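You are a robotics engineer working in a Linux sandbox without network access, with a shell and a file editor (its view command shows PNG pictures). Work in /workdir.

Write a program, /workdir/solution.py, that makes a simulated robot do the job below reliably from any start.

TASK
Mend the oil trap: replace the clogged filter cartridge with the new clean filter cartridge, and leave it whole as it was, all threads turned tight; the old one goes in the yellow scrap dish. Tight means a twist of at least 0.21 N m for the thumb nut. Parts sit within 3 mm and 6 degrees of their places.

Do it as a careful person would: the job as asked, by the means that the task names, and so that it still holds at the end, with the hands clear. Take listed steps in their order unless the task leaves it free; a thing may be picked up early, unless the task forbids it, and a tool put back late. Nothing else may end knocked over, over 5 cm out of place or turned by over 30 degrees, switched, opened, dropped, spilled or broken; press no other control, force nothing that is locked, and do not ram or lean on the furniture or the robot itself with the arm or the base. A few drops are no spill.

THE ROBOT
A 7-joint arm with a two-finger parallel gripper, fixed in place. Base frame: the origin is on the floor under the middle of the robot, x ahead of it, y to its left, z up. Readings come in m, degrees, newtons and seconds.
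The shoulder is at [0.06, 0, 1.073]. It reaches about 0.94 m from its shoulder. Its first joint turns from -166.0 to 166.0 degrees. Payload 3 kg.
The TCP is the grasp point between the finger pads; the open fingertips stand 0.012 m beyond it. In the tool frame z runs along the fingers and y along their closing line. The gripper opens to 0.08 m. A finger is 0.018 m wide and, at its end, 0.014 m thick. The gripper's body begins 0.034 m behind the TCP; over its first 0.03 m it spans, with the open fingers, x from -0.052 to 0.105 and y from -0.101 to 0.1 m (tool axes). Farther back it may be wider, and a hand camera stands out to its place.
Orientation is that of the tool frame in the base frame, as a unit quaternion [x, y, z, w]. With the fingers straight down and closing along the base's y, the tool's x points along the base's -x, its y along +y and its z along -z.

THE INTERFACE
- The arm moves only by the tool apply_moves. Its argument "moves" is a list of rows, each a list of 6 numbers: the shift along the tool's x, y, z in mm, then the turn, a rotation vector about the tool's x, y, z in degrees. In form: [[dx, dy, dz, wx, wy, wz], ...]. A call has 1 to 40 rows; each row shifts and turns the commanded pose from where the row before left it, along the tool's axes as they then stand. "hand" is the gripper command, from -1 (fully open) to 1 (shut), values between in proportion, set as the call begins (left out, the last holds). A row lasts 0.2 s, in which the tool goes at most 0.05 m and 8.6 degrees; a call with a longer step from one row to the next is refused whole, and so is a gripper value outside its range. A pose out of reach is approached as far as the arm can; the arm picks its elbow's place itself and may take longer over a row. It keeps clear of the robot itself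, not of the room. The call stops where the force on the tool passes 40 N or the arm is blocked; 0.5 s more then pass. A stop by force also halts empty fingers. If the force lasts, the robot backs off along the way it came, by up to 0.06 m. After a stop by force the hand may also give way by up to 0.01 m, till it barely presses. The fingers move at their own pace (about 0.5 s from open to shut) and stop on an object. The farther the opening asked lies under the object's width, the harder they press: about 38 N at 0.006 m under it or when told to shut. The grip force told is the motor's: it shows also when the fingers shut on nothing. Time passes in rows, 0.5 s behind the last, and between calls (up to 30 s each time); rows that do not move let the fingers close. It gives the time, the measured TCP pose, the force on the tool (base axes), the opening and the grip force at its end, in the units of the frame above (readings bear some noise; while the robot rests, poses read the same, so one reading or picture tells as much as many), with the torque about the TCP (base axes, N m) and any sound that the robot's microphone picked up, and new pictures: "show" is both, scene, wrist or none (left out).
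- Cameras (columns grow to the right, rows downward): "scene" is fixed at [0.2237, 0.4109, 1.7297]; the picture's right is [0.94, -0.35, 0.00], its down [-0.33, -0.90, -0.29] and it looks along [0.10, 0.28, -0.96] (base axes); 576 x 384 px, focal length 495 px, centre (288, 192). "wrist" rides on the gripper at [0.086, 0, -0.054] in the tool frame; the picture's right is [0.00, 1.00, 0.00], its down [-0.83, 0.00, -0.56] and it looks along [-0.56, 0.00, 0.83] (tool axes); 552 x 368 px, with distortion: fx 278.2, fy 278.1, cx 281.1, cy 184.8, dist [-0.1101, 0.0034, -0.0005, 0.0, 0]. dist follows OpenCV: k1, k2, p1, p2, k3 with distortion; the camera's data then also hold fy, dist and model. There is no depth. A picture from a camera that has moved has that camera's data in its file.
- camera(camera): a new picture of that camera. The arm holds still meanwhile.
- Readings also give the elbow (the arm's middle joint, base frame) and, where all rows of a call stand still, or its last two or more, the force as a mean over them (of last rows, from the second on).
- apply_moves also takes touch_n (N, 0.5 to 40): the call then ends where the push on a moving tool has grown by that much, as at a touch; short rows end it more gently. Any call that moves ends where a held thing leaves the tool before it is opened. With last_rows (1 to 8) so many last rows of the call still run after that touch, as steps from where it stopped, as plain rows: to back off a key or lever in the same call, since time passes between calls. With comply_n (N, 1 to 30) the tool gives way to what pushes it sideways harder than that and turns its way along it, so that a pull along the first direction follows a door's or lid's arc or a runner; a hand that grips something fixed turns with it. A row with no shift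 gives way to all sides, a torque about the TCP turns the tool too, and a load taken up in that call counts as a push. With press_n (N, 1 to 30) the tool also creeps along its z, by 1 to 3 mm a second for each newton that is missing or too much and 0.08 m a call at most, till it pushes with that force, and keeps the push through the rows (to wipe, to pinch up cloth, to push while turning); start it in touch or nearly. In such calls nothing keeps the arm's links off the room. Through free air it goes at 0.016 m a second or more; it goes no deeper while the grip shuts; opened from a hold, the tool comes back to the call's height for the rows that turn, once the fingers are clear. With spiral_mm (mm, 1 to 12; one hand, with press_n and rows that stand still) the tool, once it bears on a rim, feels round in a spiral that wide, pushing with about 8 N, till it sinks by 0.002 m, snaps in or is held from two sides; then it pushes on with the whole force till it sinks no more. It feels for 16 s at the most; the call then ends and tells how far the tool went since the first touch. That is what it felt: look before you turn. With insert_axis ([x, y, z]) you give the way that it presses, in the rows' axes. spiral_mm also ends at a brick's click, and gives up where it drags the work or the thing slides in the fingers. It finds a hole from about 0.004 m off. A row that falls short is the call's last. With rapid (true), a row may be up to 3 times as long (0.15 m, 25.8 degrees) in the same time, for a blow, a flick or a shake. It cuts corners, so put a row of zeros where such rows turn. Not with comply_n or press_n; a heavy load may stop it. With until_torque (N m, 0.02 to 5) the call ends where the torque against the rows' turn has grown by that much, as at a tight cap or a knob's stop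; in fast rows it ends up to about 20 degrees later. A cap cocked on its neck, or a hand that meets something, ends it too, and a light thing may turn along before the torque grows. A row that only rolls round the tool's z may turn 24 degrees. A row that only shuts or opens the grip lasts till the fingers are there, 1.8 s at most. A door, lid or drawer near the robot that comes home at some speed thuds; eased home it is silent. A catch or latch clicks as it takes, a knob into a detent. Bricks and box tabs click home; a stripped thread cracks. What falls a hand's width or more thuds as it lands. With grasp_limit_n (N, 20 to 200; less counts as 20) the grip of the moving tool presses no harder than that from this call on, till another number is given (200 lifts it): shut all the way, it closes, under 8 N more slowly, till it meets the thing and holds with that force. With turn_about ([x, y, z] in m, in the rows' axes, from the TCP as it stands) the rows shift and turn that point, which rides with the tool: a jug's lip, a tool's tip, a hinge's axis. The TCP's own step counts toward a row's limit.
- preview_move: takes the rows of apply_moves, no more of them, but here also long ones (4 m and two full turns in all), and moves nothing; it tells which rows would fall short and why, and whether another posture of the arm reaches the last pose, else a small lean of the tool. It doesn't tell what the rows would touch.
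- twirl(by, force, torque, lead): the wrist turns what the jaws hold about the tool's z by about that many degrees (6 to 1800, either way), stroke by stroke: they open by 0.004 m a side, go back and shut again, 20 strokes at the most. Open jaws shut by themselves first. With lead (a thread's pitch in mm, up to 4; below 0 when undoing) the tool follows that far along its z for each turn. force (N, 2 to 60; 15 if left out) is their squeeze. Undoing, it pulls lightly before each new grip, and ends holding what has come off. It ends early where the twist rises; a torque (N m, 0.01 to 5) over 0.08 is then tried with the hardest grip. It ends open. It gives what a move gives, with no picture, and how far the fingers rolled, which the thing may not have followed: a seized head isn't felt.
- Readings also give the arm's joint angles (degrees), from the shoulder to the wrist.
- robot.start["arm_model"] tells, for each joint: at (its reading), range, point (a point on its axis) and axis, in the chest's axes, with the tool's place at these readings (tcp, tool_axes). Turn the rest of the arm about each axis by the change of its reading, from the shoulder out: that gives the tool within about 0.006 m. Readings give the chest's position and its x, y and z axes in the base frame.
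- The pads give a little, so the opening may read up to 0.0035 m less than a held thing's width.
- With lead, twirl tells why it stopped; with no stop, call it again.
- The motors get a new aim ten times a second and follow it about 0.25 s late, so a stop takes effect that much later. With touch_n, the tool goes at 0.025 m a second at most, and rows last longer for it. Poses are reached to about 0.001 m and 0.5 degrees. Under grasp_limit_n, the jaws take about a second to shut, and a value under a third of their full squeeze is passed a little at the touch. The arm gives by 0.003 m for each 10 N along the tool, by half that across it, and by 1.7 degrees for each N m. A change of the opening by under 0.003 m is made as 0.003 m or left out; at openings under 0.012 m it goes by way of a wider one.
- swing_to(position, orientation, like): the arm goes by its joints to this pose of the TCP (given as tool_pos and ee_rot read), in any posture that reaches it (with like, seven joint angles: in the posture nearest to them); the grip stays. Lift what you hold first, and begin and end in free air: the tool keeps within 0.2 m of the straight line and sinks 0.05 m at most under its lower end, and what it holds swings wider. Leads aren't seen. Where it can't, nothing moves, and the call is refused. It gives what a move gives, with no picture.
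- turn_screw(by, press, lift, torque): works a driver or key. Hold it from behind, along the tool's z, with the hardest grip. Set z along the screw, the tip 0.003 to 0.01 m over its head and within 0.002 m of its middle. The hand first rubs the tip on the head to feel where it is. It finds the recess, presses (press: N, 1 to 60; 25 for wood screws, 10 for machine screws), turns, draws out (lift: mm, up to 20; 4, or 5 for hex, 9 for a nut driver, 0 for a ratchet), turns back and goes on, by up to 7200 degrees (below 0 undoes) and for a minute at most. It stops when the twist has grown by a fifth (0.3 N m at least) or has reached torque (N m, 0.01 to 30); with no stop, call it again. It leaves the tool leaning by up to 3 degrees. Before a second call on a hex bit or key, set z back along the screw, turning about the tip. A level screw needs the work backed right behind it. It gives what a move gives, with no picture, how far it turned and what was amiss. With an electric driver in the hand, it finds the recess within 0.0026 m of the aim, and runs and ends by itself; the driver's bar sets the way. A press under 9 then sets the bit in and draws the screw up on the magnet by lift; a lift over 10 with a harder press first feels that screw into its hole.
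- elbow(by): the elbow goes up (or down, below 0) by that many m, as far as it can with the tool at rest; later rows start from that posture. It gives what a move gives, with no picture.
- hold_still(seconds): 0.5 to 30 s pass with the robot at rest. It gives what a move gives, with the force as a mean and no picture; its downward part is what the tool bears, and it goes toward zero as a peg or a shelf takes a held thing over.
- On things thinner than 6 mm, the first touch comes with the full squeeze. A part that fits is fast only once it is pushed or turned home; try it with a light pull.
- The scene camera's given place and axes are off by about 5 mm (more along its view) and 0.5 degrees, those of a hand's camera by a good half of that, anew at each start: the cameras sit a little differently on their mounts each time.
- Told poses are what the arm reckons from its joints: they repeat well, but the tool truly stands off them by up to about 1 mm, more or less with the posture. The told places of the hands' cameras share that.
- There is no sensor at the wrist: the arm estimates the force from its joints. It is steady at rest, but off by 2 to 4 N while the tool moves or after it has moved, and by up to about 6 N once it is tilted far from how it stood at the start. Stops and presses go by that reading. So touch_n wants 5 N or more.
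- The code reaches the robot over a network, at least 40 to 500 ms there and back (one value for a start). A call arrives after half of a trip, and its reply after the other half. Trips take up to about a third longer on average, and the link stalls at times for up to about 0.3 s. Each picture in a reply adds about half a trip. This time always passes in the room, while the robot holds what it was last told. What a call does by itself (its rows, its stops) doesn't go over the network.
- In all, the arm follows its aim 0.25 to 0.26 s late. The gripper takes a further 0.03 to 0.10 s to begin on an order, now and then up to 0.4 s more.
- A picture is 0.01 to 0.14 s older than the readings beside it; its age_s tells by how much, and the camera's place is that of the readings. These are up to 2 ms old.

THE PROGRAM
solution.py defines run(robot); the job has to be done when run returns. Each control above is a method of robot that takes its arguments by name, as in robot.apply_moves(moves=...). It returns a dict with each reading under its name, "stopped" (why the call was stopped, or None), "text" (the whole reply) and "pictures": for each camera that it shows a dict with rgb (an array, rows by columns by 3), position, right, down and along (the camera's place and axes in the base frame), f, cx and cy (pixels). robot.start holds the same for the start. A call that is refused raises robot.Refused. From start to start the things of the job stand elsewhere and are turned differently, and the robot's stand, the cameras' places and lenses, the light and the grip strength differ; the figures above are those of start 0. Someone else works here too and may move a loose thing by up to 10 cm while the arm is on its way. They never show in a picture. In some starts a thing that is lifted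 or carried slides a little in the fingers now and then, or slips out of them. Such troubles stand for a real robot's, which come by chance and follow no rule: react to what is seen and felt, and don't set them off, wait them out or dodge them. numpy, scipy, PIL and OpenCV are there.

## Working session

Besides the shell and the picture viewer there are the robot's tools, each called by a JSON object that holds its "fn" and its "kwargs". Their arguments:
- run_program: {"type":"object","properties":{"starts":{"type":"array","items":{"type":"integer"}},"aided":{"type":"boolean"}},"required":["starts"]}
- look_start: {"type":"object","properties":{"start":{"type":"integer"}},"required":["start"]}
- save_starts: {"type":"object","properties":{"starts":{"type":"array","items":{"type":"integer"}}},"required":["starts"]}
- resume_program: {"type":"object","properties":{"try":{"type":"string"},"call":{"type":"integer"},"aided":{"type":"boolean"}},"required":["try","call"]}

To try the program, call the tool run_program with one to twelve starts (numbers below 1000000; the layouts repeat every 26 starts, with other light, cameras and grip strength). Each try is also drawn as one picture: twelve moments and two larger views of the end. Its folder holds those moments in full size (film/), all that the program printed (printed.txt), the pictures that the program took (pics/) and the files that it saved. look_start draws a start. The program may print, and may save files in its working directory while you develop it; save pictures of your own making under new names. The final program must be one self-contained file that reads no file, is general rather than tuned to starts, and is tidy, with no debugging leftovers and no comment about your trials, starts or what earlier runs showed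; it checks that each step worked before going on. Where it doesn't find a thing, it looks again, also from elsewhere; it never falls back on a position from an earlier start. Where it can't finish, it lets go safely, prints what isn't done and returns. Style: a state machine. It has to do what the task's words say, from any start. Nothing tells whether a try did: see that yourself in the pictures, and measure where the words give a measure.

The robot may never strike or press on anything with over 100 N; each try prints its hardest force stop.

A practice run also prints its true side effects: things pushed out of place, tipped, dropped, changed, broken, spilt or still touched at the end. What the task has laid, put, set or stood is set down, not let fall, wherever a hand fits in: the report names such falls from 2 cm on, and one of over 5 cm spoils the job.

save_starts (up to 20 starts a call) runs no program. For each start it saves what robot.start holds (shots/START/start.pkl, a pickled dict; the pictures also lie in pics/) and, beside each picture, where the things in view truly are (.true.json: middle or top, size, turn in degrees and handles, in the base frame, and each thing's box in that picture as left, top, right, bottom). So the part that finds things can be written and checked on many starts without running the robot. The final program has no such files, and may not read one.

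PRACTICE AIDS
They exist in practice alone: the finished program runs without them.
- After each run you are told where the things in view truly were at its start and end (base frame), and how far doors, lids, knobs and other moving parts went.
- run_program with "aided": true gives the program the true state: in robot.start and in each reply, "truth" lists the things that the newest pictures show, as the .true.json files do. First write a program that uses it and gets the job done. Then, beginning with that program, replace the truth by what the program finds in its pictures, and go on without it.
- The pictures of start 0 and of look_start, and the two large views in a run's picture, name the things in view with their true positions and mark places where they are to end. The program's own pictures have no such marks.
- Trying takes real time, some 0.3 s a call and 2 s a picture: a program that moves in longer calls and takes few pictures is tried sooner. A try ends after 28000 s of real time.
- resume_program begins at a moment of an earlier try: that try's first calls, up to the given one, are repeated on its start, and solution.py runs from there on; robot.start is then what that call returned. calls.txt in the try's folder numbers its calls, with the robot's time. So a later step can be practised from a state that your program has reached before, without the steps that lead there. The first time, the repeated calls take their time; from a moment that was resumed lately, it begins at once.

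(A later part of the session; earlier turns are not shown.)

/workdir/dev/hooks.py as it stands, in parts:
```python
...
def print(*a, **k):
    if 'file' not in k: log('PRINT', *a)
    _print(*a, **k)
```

{"fn": "run_program", "kwargs": {"starts": [372,373,374,375,376,377,378,379,380,381,382,383]}}

```text
start 372: the program ran to its end; ended at 868 s after 445 calls; force stops 0; side effects: none; picture: runs/064_start372/film.png
truly, at the start (base frame, m): oil trap base middle [0.288, 0.678, 0.787], turned -50.0 degrees; clean filter cartridge middle [0.177, 0.634, 0.753], turned -81.0 degrees; trap bowl middle [0.288, 0.678, 0.788], turned -50.0 degrees; clamp bar middle [0.288, 0.678, 0.827], turned -50.0 degrees; thumb nut middle [0.252, 0.721, 0.84], turned -50.0 degrees; thumb nut middle [0.324, 0.634, 0.84], turned -50.0 degrees; clogged filter cartridge middle [0.288, 0.678, 0.78], turned -50.0 degrees; yellow scrap dish top [0.094, 0.747, 0.732], turned 129.0 degrees; blue toner plug middle [0.563, 0.345, 0.726], turned 135.0 degrees; green toner plug middle [0.593, 0.315, 0.726], turned 135.0 degrees; orange toner plug middle [0.533, 0.375, 0.726], turned 135.0 degrees; red toner plug middle [0.503, 0.405, 0.726], turned 135.0 degrees; purple toner plug middle [0.473, 0.435, 0.726], turned 135.0 degrees; blue toner plug middle [0.621, 0.372, 0.726], turned 135.0 degrees; orange toner plug middle [0.591, 0.402, 0.726], turned 135.0 degrees; yellow toner plug middle [0.443, 0.465, 0.726], turned 135.0 degrees
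truly, at the end (base frame, m): oil trap base middle [0.288, 0.677, 0.787], turned -53.0 degrees; clean filter cartridge middle [0.288, 0.677, 0.78], turned -10.0 degrees; trap bowl middle [0.288, 0.677, 0.788], turned -24.0 degrees; clamp bar middle [0.288, 0.677, 0.827], turned -53.0 degrees; thumb nut middle [0.254, 0.722, 0.841], turned -111.0 degrees; thumb nut middle [0.322, 0.632, 0.84], turned -14.0 degrees; clogged filter cartridge middle [0.094, 0.747, 0.757], turned -35.0 degrees; yellow scrap dish top [0.094, 0.747, 0.732], turned 129.0 degrees; parts board middle [0.195, 0.667, 0.727], turned -47.0 degrees; scrap dish middle [0.094, 0.747, 0.74], turned 129.0 degrees; yellow toner plug middle [0.443, 0.465, 0.726], turned 135.0 degrees; oil trap leaflet middle [0.402, 0.86, 0.853], turned -46.0 degrees; yellow toner plug middle [0.5, 0.492, 0.726], turned 135.0 degrees; purple toner plug middle [0.473, 0.435, 0.726], turned 135.0 degrees; purple toner plug middle [0.531, 0.462, 0.726], turned 135.0 degrees; red toner plug middle [0.503, 0.405, 0.726], turned 135.0 degrees
Trying to fit the clamp bar: something is in the way of the hand.
The oil trap is mended, and the clogged cartridge is in the scrap dish.

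start 373: the program ran to its end; ended at 777 s after 433 calls; force stops 0; side effects: none; picture: runs/064_start373/film.png
truly, at the start (base frame, m): oil trap base middle [0.464, 0.682, 0.787], turned -9.0 degrees; clean filter cartridge middle [0.532, 0.589, 0.753], turned -91.0 degrees; trap bowl middle [0.464, 0.682, 0.788], turned -9.0 degrees; clamp bar middle [0.464, 0.682, 0.827], turned -9.0 degrees; thumb nut middle [0.408, 0.692, 0.84], turned -9.0 degrees; thumb nut middle [0.519, 0.673, 0.84], turned -9.0 degrees; clogged filter cartridge middle [0.464, 0.682, 0.78], turned -9.0 degrees; yellow scrap dish top [0.256, 0.648, 0.732], turned -10.0 degrees
truly, at the end (base frame, m): oil trap base middle [0.464, 0.681, 0.787], turned -10.0 degrees; clean filter cartridge middle [0.464, 0.681, 0.78], turned -85.0 degrees; trap bowl middle [0.464, 0.681, 0.788], turned 0.0 degrees; clamp bar middle [0.464, 0.682, 0.827], turned -10.0 degrees; thumb nut middle [0.409, 0.691, 0.84], turned -178.0 degrees; thumb nut middle [0.519, 0.672, 0.84], turned -57.0 degrees; clogged filter cartridge middle [0.257, 0.649, 0.757], turned -13.0 degrees; yellow scrap dish top [0.257, 0.648, 0.732], turned -10.0 degrees; parts board middle [0.407, 0.655, 0.727], turned -3.0 degrees; scrap dish middle [0.257, 0.648, 0.74], turned -10.0 degrees; oil trap leaflet middle [0.378, 0.96, 0.853], turned 3.0 degrees; yellow toner plug middle [0.734, 0.692, 0.726], turned -180.0 degrees
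The oil trap is mended, and the clogged cartridge is in the scrap dish.

start 374: the program ran to its end; ended at 953 s after 426 calls; force stops 0; side effects: none; picture: runs/064_start374/film.png
truly, at the start (base frame, m): oil trap base middle [0.282, 0.757, 0.787], turned 31.0 degrees; clean filter cartridge middle [0.184, 0.624, 0.753], turned -13.0 degrees; trap bowl middle [0.282, 0.757, 0.788], turned 31.0 degrees; clamp bar middle [0.282, 0.757, 0.827], turned 31.0 degrees; thumb nut middle [0.234, 0.728, 0.84], turned 31.0 degrees; thumb nut middle [0.33, 0.785, 0.84], turned 31.0 degrees; clogged filter cartridge middle [0.282, 0.757, 0.78], turned 31.0 degrees; yellow scrap dish top [0.047, 0.761, 0.732], turned -124.0 degrees; parts board middle [0.147, 0.701, 0.727], turned 3.0 degrees
truly, at the end (base frame, m): oil trap base middle [0.282, 0.757, 0.787], turned 31.0 degrees; clean filter cartridge middle [0.282, 0.757, 0.78], turned 117.0 degrees; trap bowl middle [0.283, 0.757, 0.788], turned 61.0 degrees; clamp bar middle [0.282, 0.757, 0.827], turned 31.0 degrees; thumb nut middle [0.234, 0.728, 0.84], turned -108.0 degrees; thumb nut middle [0.33, 0.785, 0.84], turned -105.0 degrees; clogged filter cartridge middle [0.046, 0.765, 0.757], turned 24.0 degrees; yellow scrap dish top [0.047, 0.762, 0.732], turned -124.0 degrees; parts board middle [0.148, 0.701, 0.727], turned 3.0 degrees; scrap dish middle [0.047, 0.762, 0.74], turned -124.0 degrees; yellow toner plug middle [0.484, 0.742, 0.726], turned -180.0 degrees; purple toner plug middle [0.527, 0.742, 0.726], turned -180.0 degrees; yellow toner plug middle [0.506, 0.802, 0.726], turned 180.0 degrees; purple toner plug middle [0.548, 0.802, 0.726], turned 180.0 degrees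; red toner plug middle [0.569, 0.742, 0.726], turned -180.0 degrees; oil trap leaflet middle [0.123, 1.037, 0.853], turned 12.0 degrees
The oil trap is mended, and the clogged cartridge is in the scrap dish.

start 375: the program ran to its end; ended at 807 s after 426 calls; force stops 0; side effects: none; picture: runs/064_start375/film.png
truly, at the start (base frame, m): oil trap base middle [0.457, 0.556, 0.787], turned -21.0 degrees; clean filter cartridge middle [0.708, 0.581, 0.753], turned -162.0 degrees; trap bowl middle [0.457, 0.556, 0.788], turned -21.0 degrees; clamp bar middle [0.457, 0.556, 0.827], turned -21.0 degrees; thumb nut middle [0.405, 0.576, 0.84], turned -21.0 degrees; thumb nut middle [0.509, 0.536, 0.84], turned -21.0 degrees; clogged filter cartridge middle [0.457, 0.556, 0.78], turned -21.0 degrees; yellow scrap dish top [0.27, 0.685, 0.732], turned 0.0 degrees
truly, at the end (base frame, m): oil trap base middle [0.456, 0.554, 0.787], turned -22.0 degrees; clean filter cartridge middle [0.456, 0.554, 0.78], turned -90.0 degrees; trap bowl middle [0.456, 0.553, 0.788], turned -1.0 degrees; clamp bar middle [0.456, 0.554, 0.827], turned -22.0 degrees; thumb nut middle [0.404, 0.575, 0.84], turned 7.0 degrees; thumb nut middle [0.508, 0.533, 0.84], turned -84.0 degrees; clogged filter cartridge middle [0.271, 0.682, 0.757], turned -2.0 degrees; yellow scrap dish top [0.27, 0.685, 0.732], turned 0.0 degrees; parts board middle [0.46, 0.605, 0.727], turned 0.0 degrees; scrap dish middle [0.27, 0.685, 0.74], turned 0.0 degrees
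The oil trap is mended, and the clogged cartridge is in the scrap dish.

start 376: the program ran to its end; ended at 834 s after 395 calls; force stops 0; side effects: none; picture: runs/064_start376/film.png
truly, at the start (base frame, m): oil trap base middle [0.783, 0.106, 0.787], turned -42.0 degrees; clean filter cartridge middle [0.764, -0.023, 0.753], turned 145.0 degrees; trap bowl middle [0.783, 0.106, 0.788], turned -42.0 degrees; clamp bar middle [0.783, 0.106, 0.827], turned -42.0 degrees; thumb nut middle [0.742, 0.144, 0.84], turned -42.0 degrees; thumb nut middle [0.825, 0.069, 0.84], turned -42.0 degrees; clogged filter cartridge middle [0.783, 0.106, 0.78], turned -42.0 degrees; yellow scrap dish top [0.603, 0.283, 0.732], turned -110.0 degrees; purple face towel middle [0.371, 0.548, 0.743], its own corners [[0.265, 0.552, 0.728], [0.371, 0.437, 0.739], [0.466, 0.543, 0.753], [0.343, 0.6, 0.763]], 29% lying open; white towel dish middle [0.371, 0.548, 0.74], turned -45.0 degrees; scrap dish middle [0.603, 0.283, 0.74], turned -110.0 degrees
truly, at the end (base frame, m): oil trap base middle [0.784, 0.105, 0.787], turned -44.0 degrees; clean filter cartridge middle [0.784, 0.105, 0.78], turned 113.0 degrees; trap bowl middle [0.784, 0.105, 0.788], turned 6.0 degrees; clamp bar middle [0.784, 0.105, 0.827], turned -44.0 degrees; thumb nut middle [0.744, 0.144, 0.84], turned -70.0 degrees; thumb nut middle [0.824, 0.066, 0.84], turned -157.0 degrees; clogged filter cartridge middle [0.602, 0.283, 0.757], turned -24.0 degrees; yellow scrap dish top [0.603, 0.283, 0.732], turned -110.0 degrees; parts board middle [0.639, 0.164, 0.727], turned -45.0 degrees; scrap dish middle [0.603, 0.283, 0.74], turned -110.0 degrees; yellow toner plug middle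 [0.867, -0.03, 0.726], turned 135.0 degrees; yellow toner plug middle [0.925, -0.003, 0.726], turned 135.0 degrees; purple toner plug middle [0.897, -0.06, 0.726], turned 135.0 degrees; oil trap leaflet middle [0.854, 0.398, 0.853], turned -43.0 degrees; purple toner plug middle [0.955, -0.033, 0.726], turned 135.0 degrees; red toner plug middle [0.927, -0.09, 0.726], turned 135.0 degrees
The oil trap is mended, and the clogged cartridge is in the scrap dish.

start 377: the program ran to its end; ended at 889 s after 403 calls; force stops 0; side effects: none; picture: runs/064_start377/film.png
truly, at the start (base frame, m): oil trap base middle [0.456, 0.605, 0.787], turned -7.0 degrees; clean filter cartridge middle [0.607, 0.562, 0.753], turned 125.0 degrees; trap bowl middle [0.456, 0.605, 0.788], turned -7.0 degrees; clamp bar middle [0.456, 0.605, 0.827], turned -7.0 degrees; thumb nut middle [0.401, 0.612, 0.84], turned -7.0 degrees; thumb nut middle [0.512, 0.598, 0.84], turned -7.0 degrees; clogged filter cartridge middle [0.456, 0.605, 0.78], turned -7.0 degrees; yellow scrap dish top [0.251, 0.696, 0.732], turned -4.0 degrees; purple face towel middle [-0.026, 0.7, 0.743], its own corners [[-0.104, 0.628, 0.728], [0.053, 0.622, 0.739], [0.045, 0.764, 0.753], [-0.082, 0.716, 0.763]], 29% lying open; white towel dish middle [-0.025, 0.7, 0.74], turned 0.0 degrees; scrap dish middle [0.251, 0.696, 0.74], turned -4.0 degrees
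truly, at the end (base frame, m): oil trap base middle [0.456, 0.606, 0.787], turned -9.0 degrees; clean filter cartridge middle [0.456, 0.606, 0.78], turned 67.0 degrees; trap bowl middle [0.457, 0.606, 0.788], turned -79.0 degrees; clamp bar middle [0.457, 0.605, 0.827], turned -9.0 degrees; thumb nut middle [0.401, 0.614, 0.84], turned 161.0 degrees; thumb nut middle [0.512, 0.597, 0.841], turned -68.0 degrees; clogged filter cartridge middle [0.251, 0.696, 0.757], turned 10.0 degrees; yellow scrap dish top [0.251, 0.696, 0.732], turned -4.0 degrees; parts board middle [0.435, 0.602, 0.727], turned -4.0 degrees; scrap dish middle [0.251, 0.696, 0.74], turned -4.0 degrees; oil trap leaflet middle [0.398, 0.92, 0.853], turned 3.0 degrees; yellow toner plug middle [0.734, 0.642, 0.726], turned -180.0 degrees
The oil trap is mended, and the clogged cartridge is in the scrap dish.

start 378: the program ran to its end; ended at 817 s after 441 calls; force stops 0; side effects: none; picture: runs/064_start378/film.png
truly, at the start (base frame, m): oil trap base middle [0.289, 0.762, 0.787], turned 25.0 degrees; clean filter cartridge middle [0.465, 0.68, 0.753], turned 125.0 degrees; trap bowl middle [0.289, 0.762, 0.788], turned 25.0 degrees; clamp bar middle [0.289, 0.762, 0.827], turned 25.0 degrees; thumb nut middle [0.238, 0.738, 0.84], turned 25.0 degrees; thumb nut middle [0.34, 0.785, 0.84], turned 25.0 degrees; clogged filter cartridge middle [0.289, 0.762, 0.78], turned 25.0 degrees; yellow scrap dish top [0.07, 0.785, 0.732], turned 0.0 degrees
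truly, at the end (base frame, m): oil trap base middle [0.288, 0.761, 0.787], turned 25.0 degrees; clean filter cartridge middle [0.288, 0.762, 0.78], turned 84.0 degrees; trap bowl middle [0.289, 0.761, 0.788], turned -55.0 degrees; clamp bar middle [0.289, 0.761, 0.827], turned 25.0 degrees; thumb nut middle [0.237, 0.738, 0.84], turned 92.0 degrees; thumb nut middle [0.339, 0.785, 0.84], turned -16.0 degrees; clogged filter cartridge middle [0.069, 0.784, 0.757], turned 15.0 degrees; yellow scrap dish top [0.07, 0.785, 0.732], turned 0.0 degrees; parts board middle [0.26, 0.705, 0.727], turned 0.0 degrees; scrap dish middle [0.07, 0.785, 0.74], turned 0.0 degrees; oil trap leaflet middle [0.261, 1.017, 0.853], turned 4.0 degrees; yellow toner plug middle [0.584, 0.742, 0.726], turned -180.0 degrees
The oil trap is mended, and the clogged cartridge is in the scrap dish.

start 379: the program ran to its end; ended at 761 s after 404 calls; force stops 0; side effects: none; picture: runs/064_start379/film.png
truly, at the start (base frame, m): oil trap base middle [0.358, 0.683, 0.787], turned -15.0 degrees; clean filter cartridge middle [0.287, 0.541, 0.753], turned -119.0 degrees; trap bowl middle [0.358, 0.683, 0.788], turned -15.0 degrees; clamp bar middle [0.358, 0.683, 0.827], turned -15.0 degrees; thumb nut middle [0.304, 0.697, 0.84], turned -15.0 degrees; thumb nut middle [0.412, 0.669, 0.84], turned -15.0 degrees; clogged filter cartridge middle [0.358, 0.683, 0.78], turned -15.0 degrees; yellow scrap dish top [0.158, 0.684, 0.732], turned 171.0 degrees; parts board middle [0.262, 0.612, 0.727], turned -2.0 degrees; scrap dish middle [0.158, 0.684, 0.74], turned 171.0 degrees
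truly, at the end (base frame, m): oil trap base middle [0.359, 0.683, 0.787], turned -16.0 degrees; clean filter cartridge middle [0.359, 0.683, 0.78], turned -82.0 degrees; trap bowl middle [0.358, 0.684, 0.788], turned 4.0 degrees; clamp bar middle [0.359, 0.684, 0.827], turned -16.0 degrees; thumb nut middle [0.305, 0.699, 0.84], turned 178.0 degrees; thumb nut middle [0.413, 0.668, 0.84], turned 92.0 degrees; clogged filter cartridge middle [0.157, 0.687, 0.757], turned 2.0 degrees; yellow scrap dish top [0.158, 0.685, 0.732], turned 171.0 degrees; parts board middle [0.262, 0.613, 0.727], turned -2.0 degrees; scrap dish middle [0.158, 0.685, 0.74], turned 171.0 degrees; oil trap leaflet middle [0.273, 0.932, 0.853], turned 4.0 degrees; yellow toner plug middle [0.584, 0.642, 0.726], turned -180.0 degrees; yellow toner plug middle [0.606, 0.702, 0.726], turned 180.0 degrees; purple toner plug middle [0.627, 0.642, 0.726], turned -180.0 degrees; purple toner plug middle [0.648, 0.702, 0.726], turned 180.0 degrees; red toner plug middle [0.669, 0.642, 0.726], turned -180.0 degrees
The oil trap is mended, and the clogged cartridge is in the scrap dish.

start 380: the program ran to its end; ended at 937 s after 399 calls; force stops 0; side effects: none; picture: runs/064_start380/film.png
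truly, at the start (base frame, m): oil trap base middle [0.271, 0.58, 0.787], turned 6.0 degrees; clean filter cartridge middle [0.487, 0.657, 0.753], turned -83.0 degrees; trap bowl middle [0.271, 0.58, 0.788], turned 6.0 degrees; clamp bar middle [0.271, 0.58, 0.827], turned 6.0 degrees; thumb nut middle [0.216, 0.574, 0.84], turned 6.0 degrees; thumb nut middle [0.327, 0.586, 0.84], turned 6.0 degrees; clogged filter cartridge middle [0.271, 0.58, 0.78], turned 6.0 degrees; yellow scrap dish top [0.129, 0.736, 0.732], turned -1.0 degrees; purple face towel middle [-0.126, 0.75, 0.743], its own corners [[-0.204, 0.678, 0.728], [-0.047, 0.672, 0.739], [-0.055, 0.814, 0.753], [-0.182, 0.766, 0.763]], 29% lying open; white towel dish middle [-0.125, 0.75, 0.74], turned 0.0 degrees
truly, at the end (base frame, m): oil trap base middle [0.271, 0.58, 0.787], turned 6.0 degrees; clean filter cartridge middle [0.271, 0.58, 0.78], turned -141.0 degrees; trap bowl middle [0.27, 0.58, 0.788], turned -64.0 degrees; clamp bar middle [0.271, 0.58, 0.827], turned 6.0 degrees; thumb nut middle [0.215, 0.574, 0.84], turned -149.0 degrees; thumb nut middle [0.327, 0.586, 0.841], turned 29.0 degrees; clogged filter cartridge middle [0.128, 0.736, 0.757], turned 1.0 degrees; yellow scrap dish top [0.129, 0.736, 0.732], turned -1.0 degrees; parts board middle [0.318, 0.653, 0.727], turned -1.0 degrees; scrap dish middle [0.129, 0.736, 0.74], turned -1.0 degrees
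The oil trap is mended, and the clogged cartridge is in the scrap dish.

start 381: the program ran to its end; ended at 871 s after 421 calls; force stops 0; side effects: none; picture: runs/064_start381/film.png
truly, at the start (base frame, m): oil trap base middle [0.339, 0.714, 0.787], turned 27.0 degrees; clean filter cartridge middle [0.589, 0.585, 0.753], turned 166.0 degrees; trap bowl middle [0.339, 0.714, 0.788], turned 27.0 degrees; clamp bar middle [0.339, 0.714, 0.827], turned 27.0 degrees; thumb nut middle [0.289, 0.688, 0.84], turned 27.0 degrees; thumb nut middle [0.389, 0.739, 0.84], turned 27.0 degrees; clogged filter cartridge middle [0.339, 0.714, 0.78], turned 27.0 degrees; yellow scrap dish top [0.145, 0.722, 0.732], turned 4.0 degrees; purple face towel middle [-0.076, 0.75, 0.743], its own corners [[-0.154, 0.678, 0.728], [0.003, 0.672, 0.739], [-0.005, 0.814, 0.753], [-0.132, 0.766, 0.763]], 29% lying open; white towel dish middle [-0.075, 0.75, 0.74], turned 0.0 degrees
truly, at the end (base frame, m): oil trap base middle [0.339, 0.713, 0.787], turned 27.0 degrees; clean filter cartridge middle [0.339, 0.713, 0.78], turned -118.0 degrees; trap bowl middle [0.339, 0.713, 0.788], turned 58.0 degrees; clamp bar middle [0.338, 0.713, 0.827], turned 27.0 degrees; thumb nut middle [0.289, 0.687, 0.84], turned -118.0 degrees; thumb nut middle [0.389, 0.739, 0.84], turned -102.0 degrees; clogged filter cartridge middle [0.146, 0.723, 0.757], turned 18.0 degrees; yellow scrap dish top [0.145, 0.722, 0.732], turned 4.0 degrees; parts board middle [0.34, 0.656, 0.727], turned 4.0 degrees; scrap dish middle [0.145, 0.722, 0.74], turned 4.0 degrees; oil trap leaflet middle [0.349, 0.977, 0.853], turned 3.0 degrees
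The oil trap is mended, and the clogged cartridge is in the scrap dish.

start 382: the program ran to its end; ended at 794 s after 423 calls; force stops 0; side effects: none; picture: runs/064_start382/film.png
truly, at the start (base frame, m): oil trap base middle [0.241, 0.7, 0.787], turned -29.0 degrees; clean filter cartridge middle [0.485, 0.679, 0.753], turned -95.0 degrees; trap bowl middle [0.241, 0.7, 0.788], turned -29.0 degrees; clamp bar middle [0.241, 0.7, 0.827], turned -29.0 degrees; thumb nut middle [0.192, 0.728, 0.84], turned -29.0 degrees; thumb nut middle [0.29, 0.673, 0.84], turned -29.0 degrees; clogged filter cartridge middle [0.241, 0.7, 0.78], turned -29.0 degrees; yellow scrap dish top [0.069, 0.846, 0.732], turned -2.0 degrees; parts board middle [0.256, 0.759, 0.727], turned -2.0 degrees
truly, at the end (base frame, m): oil trap base middle [0.242, 0.698, 0.787], turned -31.0 degrees; clean filter cartridge middle [0.242, 0.698, 0.78], turned -86.0 degrees; trap bowl middle [0.242, 0.698, 0.788], turned -30.0 degrees; clamp bar middle [0.242, 0.699, 0.827], turned -31.0 degrees; thumb nut middle [0.194, 0.727, 0.84], turned -134.0 degrees; thumb nut middle [0.29, 0.669, 0.84], turned -158.0 degrees; clogged filter cartridge middle [0.068, 0.816, 0.757], turned 84.0 degrees; yellow scrap dish top [0.069, 0.847, 0.732], turned -2.0 degrees; parts board middle [0.256, 0.76, 0.727], turned -2.0 degrees; scrap dish middle [0.069, 0.847, 0.74], turned -2.0 degrees
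The oil trap is mended, and the clogged cartridge is in the scrap dish.

start 383: the program ran to its end; ended at 866 s after 445 calls; force stops 0; side effects: none; picture: runs/064_start383/film.png
truly, at the start (base frame, m): oil trap base middle [0.353, 0.68, 0.787], turned 37.0 degrees; clean filter cartridge middle [0.538, 0.717, 0.753], turned -4.0 degrees; trap bowl middle [0.353, 0.68, 0.788], turned 37.0 degrees; clamp bar middle [0.353, 0.68, 0.827], turned 37.0 degrees; thumb nut middle [0.309, 0.646, 0.84], turned 37.0 degrees; thumb nut middle [0.398, 0.713, 0.84], turned 37.0 degrees; clogged filter cartridge middle [0.353, 0.68, 0.78], turned 37.0 degrees; yellow scrap dish top [0.163, 0.798, 0.732], turned -4.0 degrees
truly, at the end (base frame, m): oil trap base middle [0.357, 0.672, 0.787], turned 30.0 degrees; clean filter cartridge middle [0.357, 0.672, 0.78], turned -104.0 degrees; trap bowl middle [0.356, 0.673, 0.788], turned 10.0 degrees; clamp bar middle [0.357, 0.673, 0.827], turned 30.0 degrees; thumb nut middle [0.309, 0.644, 0.84], turned -134.0 degrees; thumb nut middle [0.406, 0.7, 0.84], turned -92.0 degrees; clogged filter cartridge middle [0.161, 0.789, 0.757], turned 53.0 degrees; yellow scrap dish top [0.162, 0.798, 0.732], turned -4.0 degrees; parts board middle [0.346, 0.704, 0.727], turned -4.0 degrees; scrap dish middle [0.162, 0.798, 0.74], turned -4.0 degrees
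Trying to stand the clean cartridge within reach: the arm did not get where it was sent (stopped in row 4: the held thing left the tool; the commanded pose is now the measured one).
The oil trap is mended, and the clogged cartridge is in the scrap dish.
```

```bash
cd /workdir && md5sum solution.py && wc -l solution.py && ls runs | tail -20 && ls runs/064_start372 runs/064_start372/film | head -50
```

```text
90c5c345c8daf362ed7eda141178a903  solution.py
2010 solution.py
063_start364
063_start365
063_start366
063_start367
063_start368
063_start369
063_start370
063_start371
064_start372
064_start373
064_start374
064_start375
064_start376
064_start377
064_start378
064_start379
064_start380
064_start381
064_start382
064_start383
runs/064_start372:
calls.txt
film
film.png
pics
printed.txt
solution.py

runs/064_start372/film:
00_0s.png
01_37s.png
02_62s.png
03_104s.png
04_141s.png
05_201s.png
06_253s.png
07_362s.png
08_461s.png
09_642s.png
10_768s.png
11_868s.png
```

```bash
cd /workdir && for s in 372 383; do md5sum runs/064_start$s/solution.py; done; python3 - <<'E'
import glob
from PIL import Image, ImageDraw
ims=[]
for s in range(372,384):
    f=sorted(glob.glob(f'runs/064_start{s}/pics/*_wrist.png'))[-1]
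    im=Image.open(f).convert('RGB'); ImageDraw.Draw(im).text((5,5),f'{s} {f.split("/")[-1]}',fill=(255,0,0)); ims.append(im)
W,H=ims[0].size
sh=Image.new('RGB',(W*3,H*4))
for i,im in enumerate(ims): sh.paste(im,((i%3)*W,(i//3)*H))
sh.save('/tmp/end064_wrist.png')
ims=[]
for s in range(372,384):
    f=sorted(glob.glob(f'runs/064_start{s}/film/*.png'))[-1]
    im=Image.open(f).convert('RGB'); ImageDraw.Draw(im).text((5,5),f'{s} {f.split("/")[-1]}',fill=(255,0,0)); ims.append(im)
W,H=ims[0].size
print(W,H)
sh=Image.new('RGB',(W*3,H*4))
for i,im in enumerate(ims): sh.paste(im,((i%3)*W,(i//3)*H))
sh.save('/tmp/end064_film.png')
E
for s in $(seq 372 383); do echo == $s; tail -4 runs/064_start$s/printed.txt; done
```

```text
90c5c345c8daf362ed7eda141178a903  runs/064_start372/solution.py
90c5c345c8daf362ed7eda141178a903  runs/064_start383/solution.py
640 400
== 372
Trying to fit the clamp bar: something is in the way of the hand.
The oil trap is mended, and the clogged cartridge is in the scrap dish.
== 373
The oil trap is mended, and the clogged cartridge is in the scrap dish.
== 374
The oil trap is mended, and the clogged cartridge is in the scrap dish.
== 375
The oil trap is mended, and the clogged cartridge is in the scrap dish.
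== 376
The oil trap is mended, and the clogged cartridge is in the scrap dish.
== 377
The oil trap is mended, and the clogged cartridge is in the scrap dish.
== 378
The oil trap is mended, and the clogged cartridge is in the scrap dish.
== 379
The oil trap is mended, and the clogged cartridge is in the scrap dish.
== 380
The oil trap is mended, and the clogged cartridge is in the scrap dish.
== 381
The oil trap is mended, and the clogged cartridge is in the scrap dish.
== 382
The oil trap is mended, and the clogged cartridge is in the scrap dish.
== 383
Trying to stand the clean cartridge within reach: the arm did not get where it was sent (stopped in row 4: the held thing left the tool; the commanded pose is now the measured one).
The oil trap is mended, and the clogged cartridge is in the scrap dish.
```

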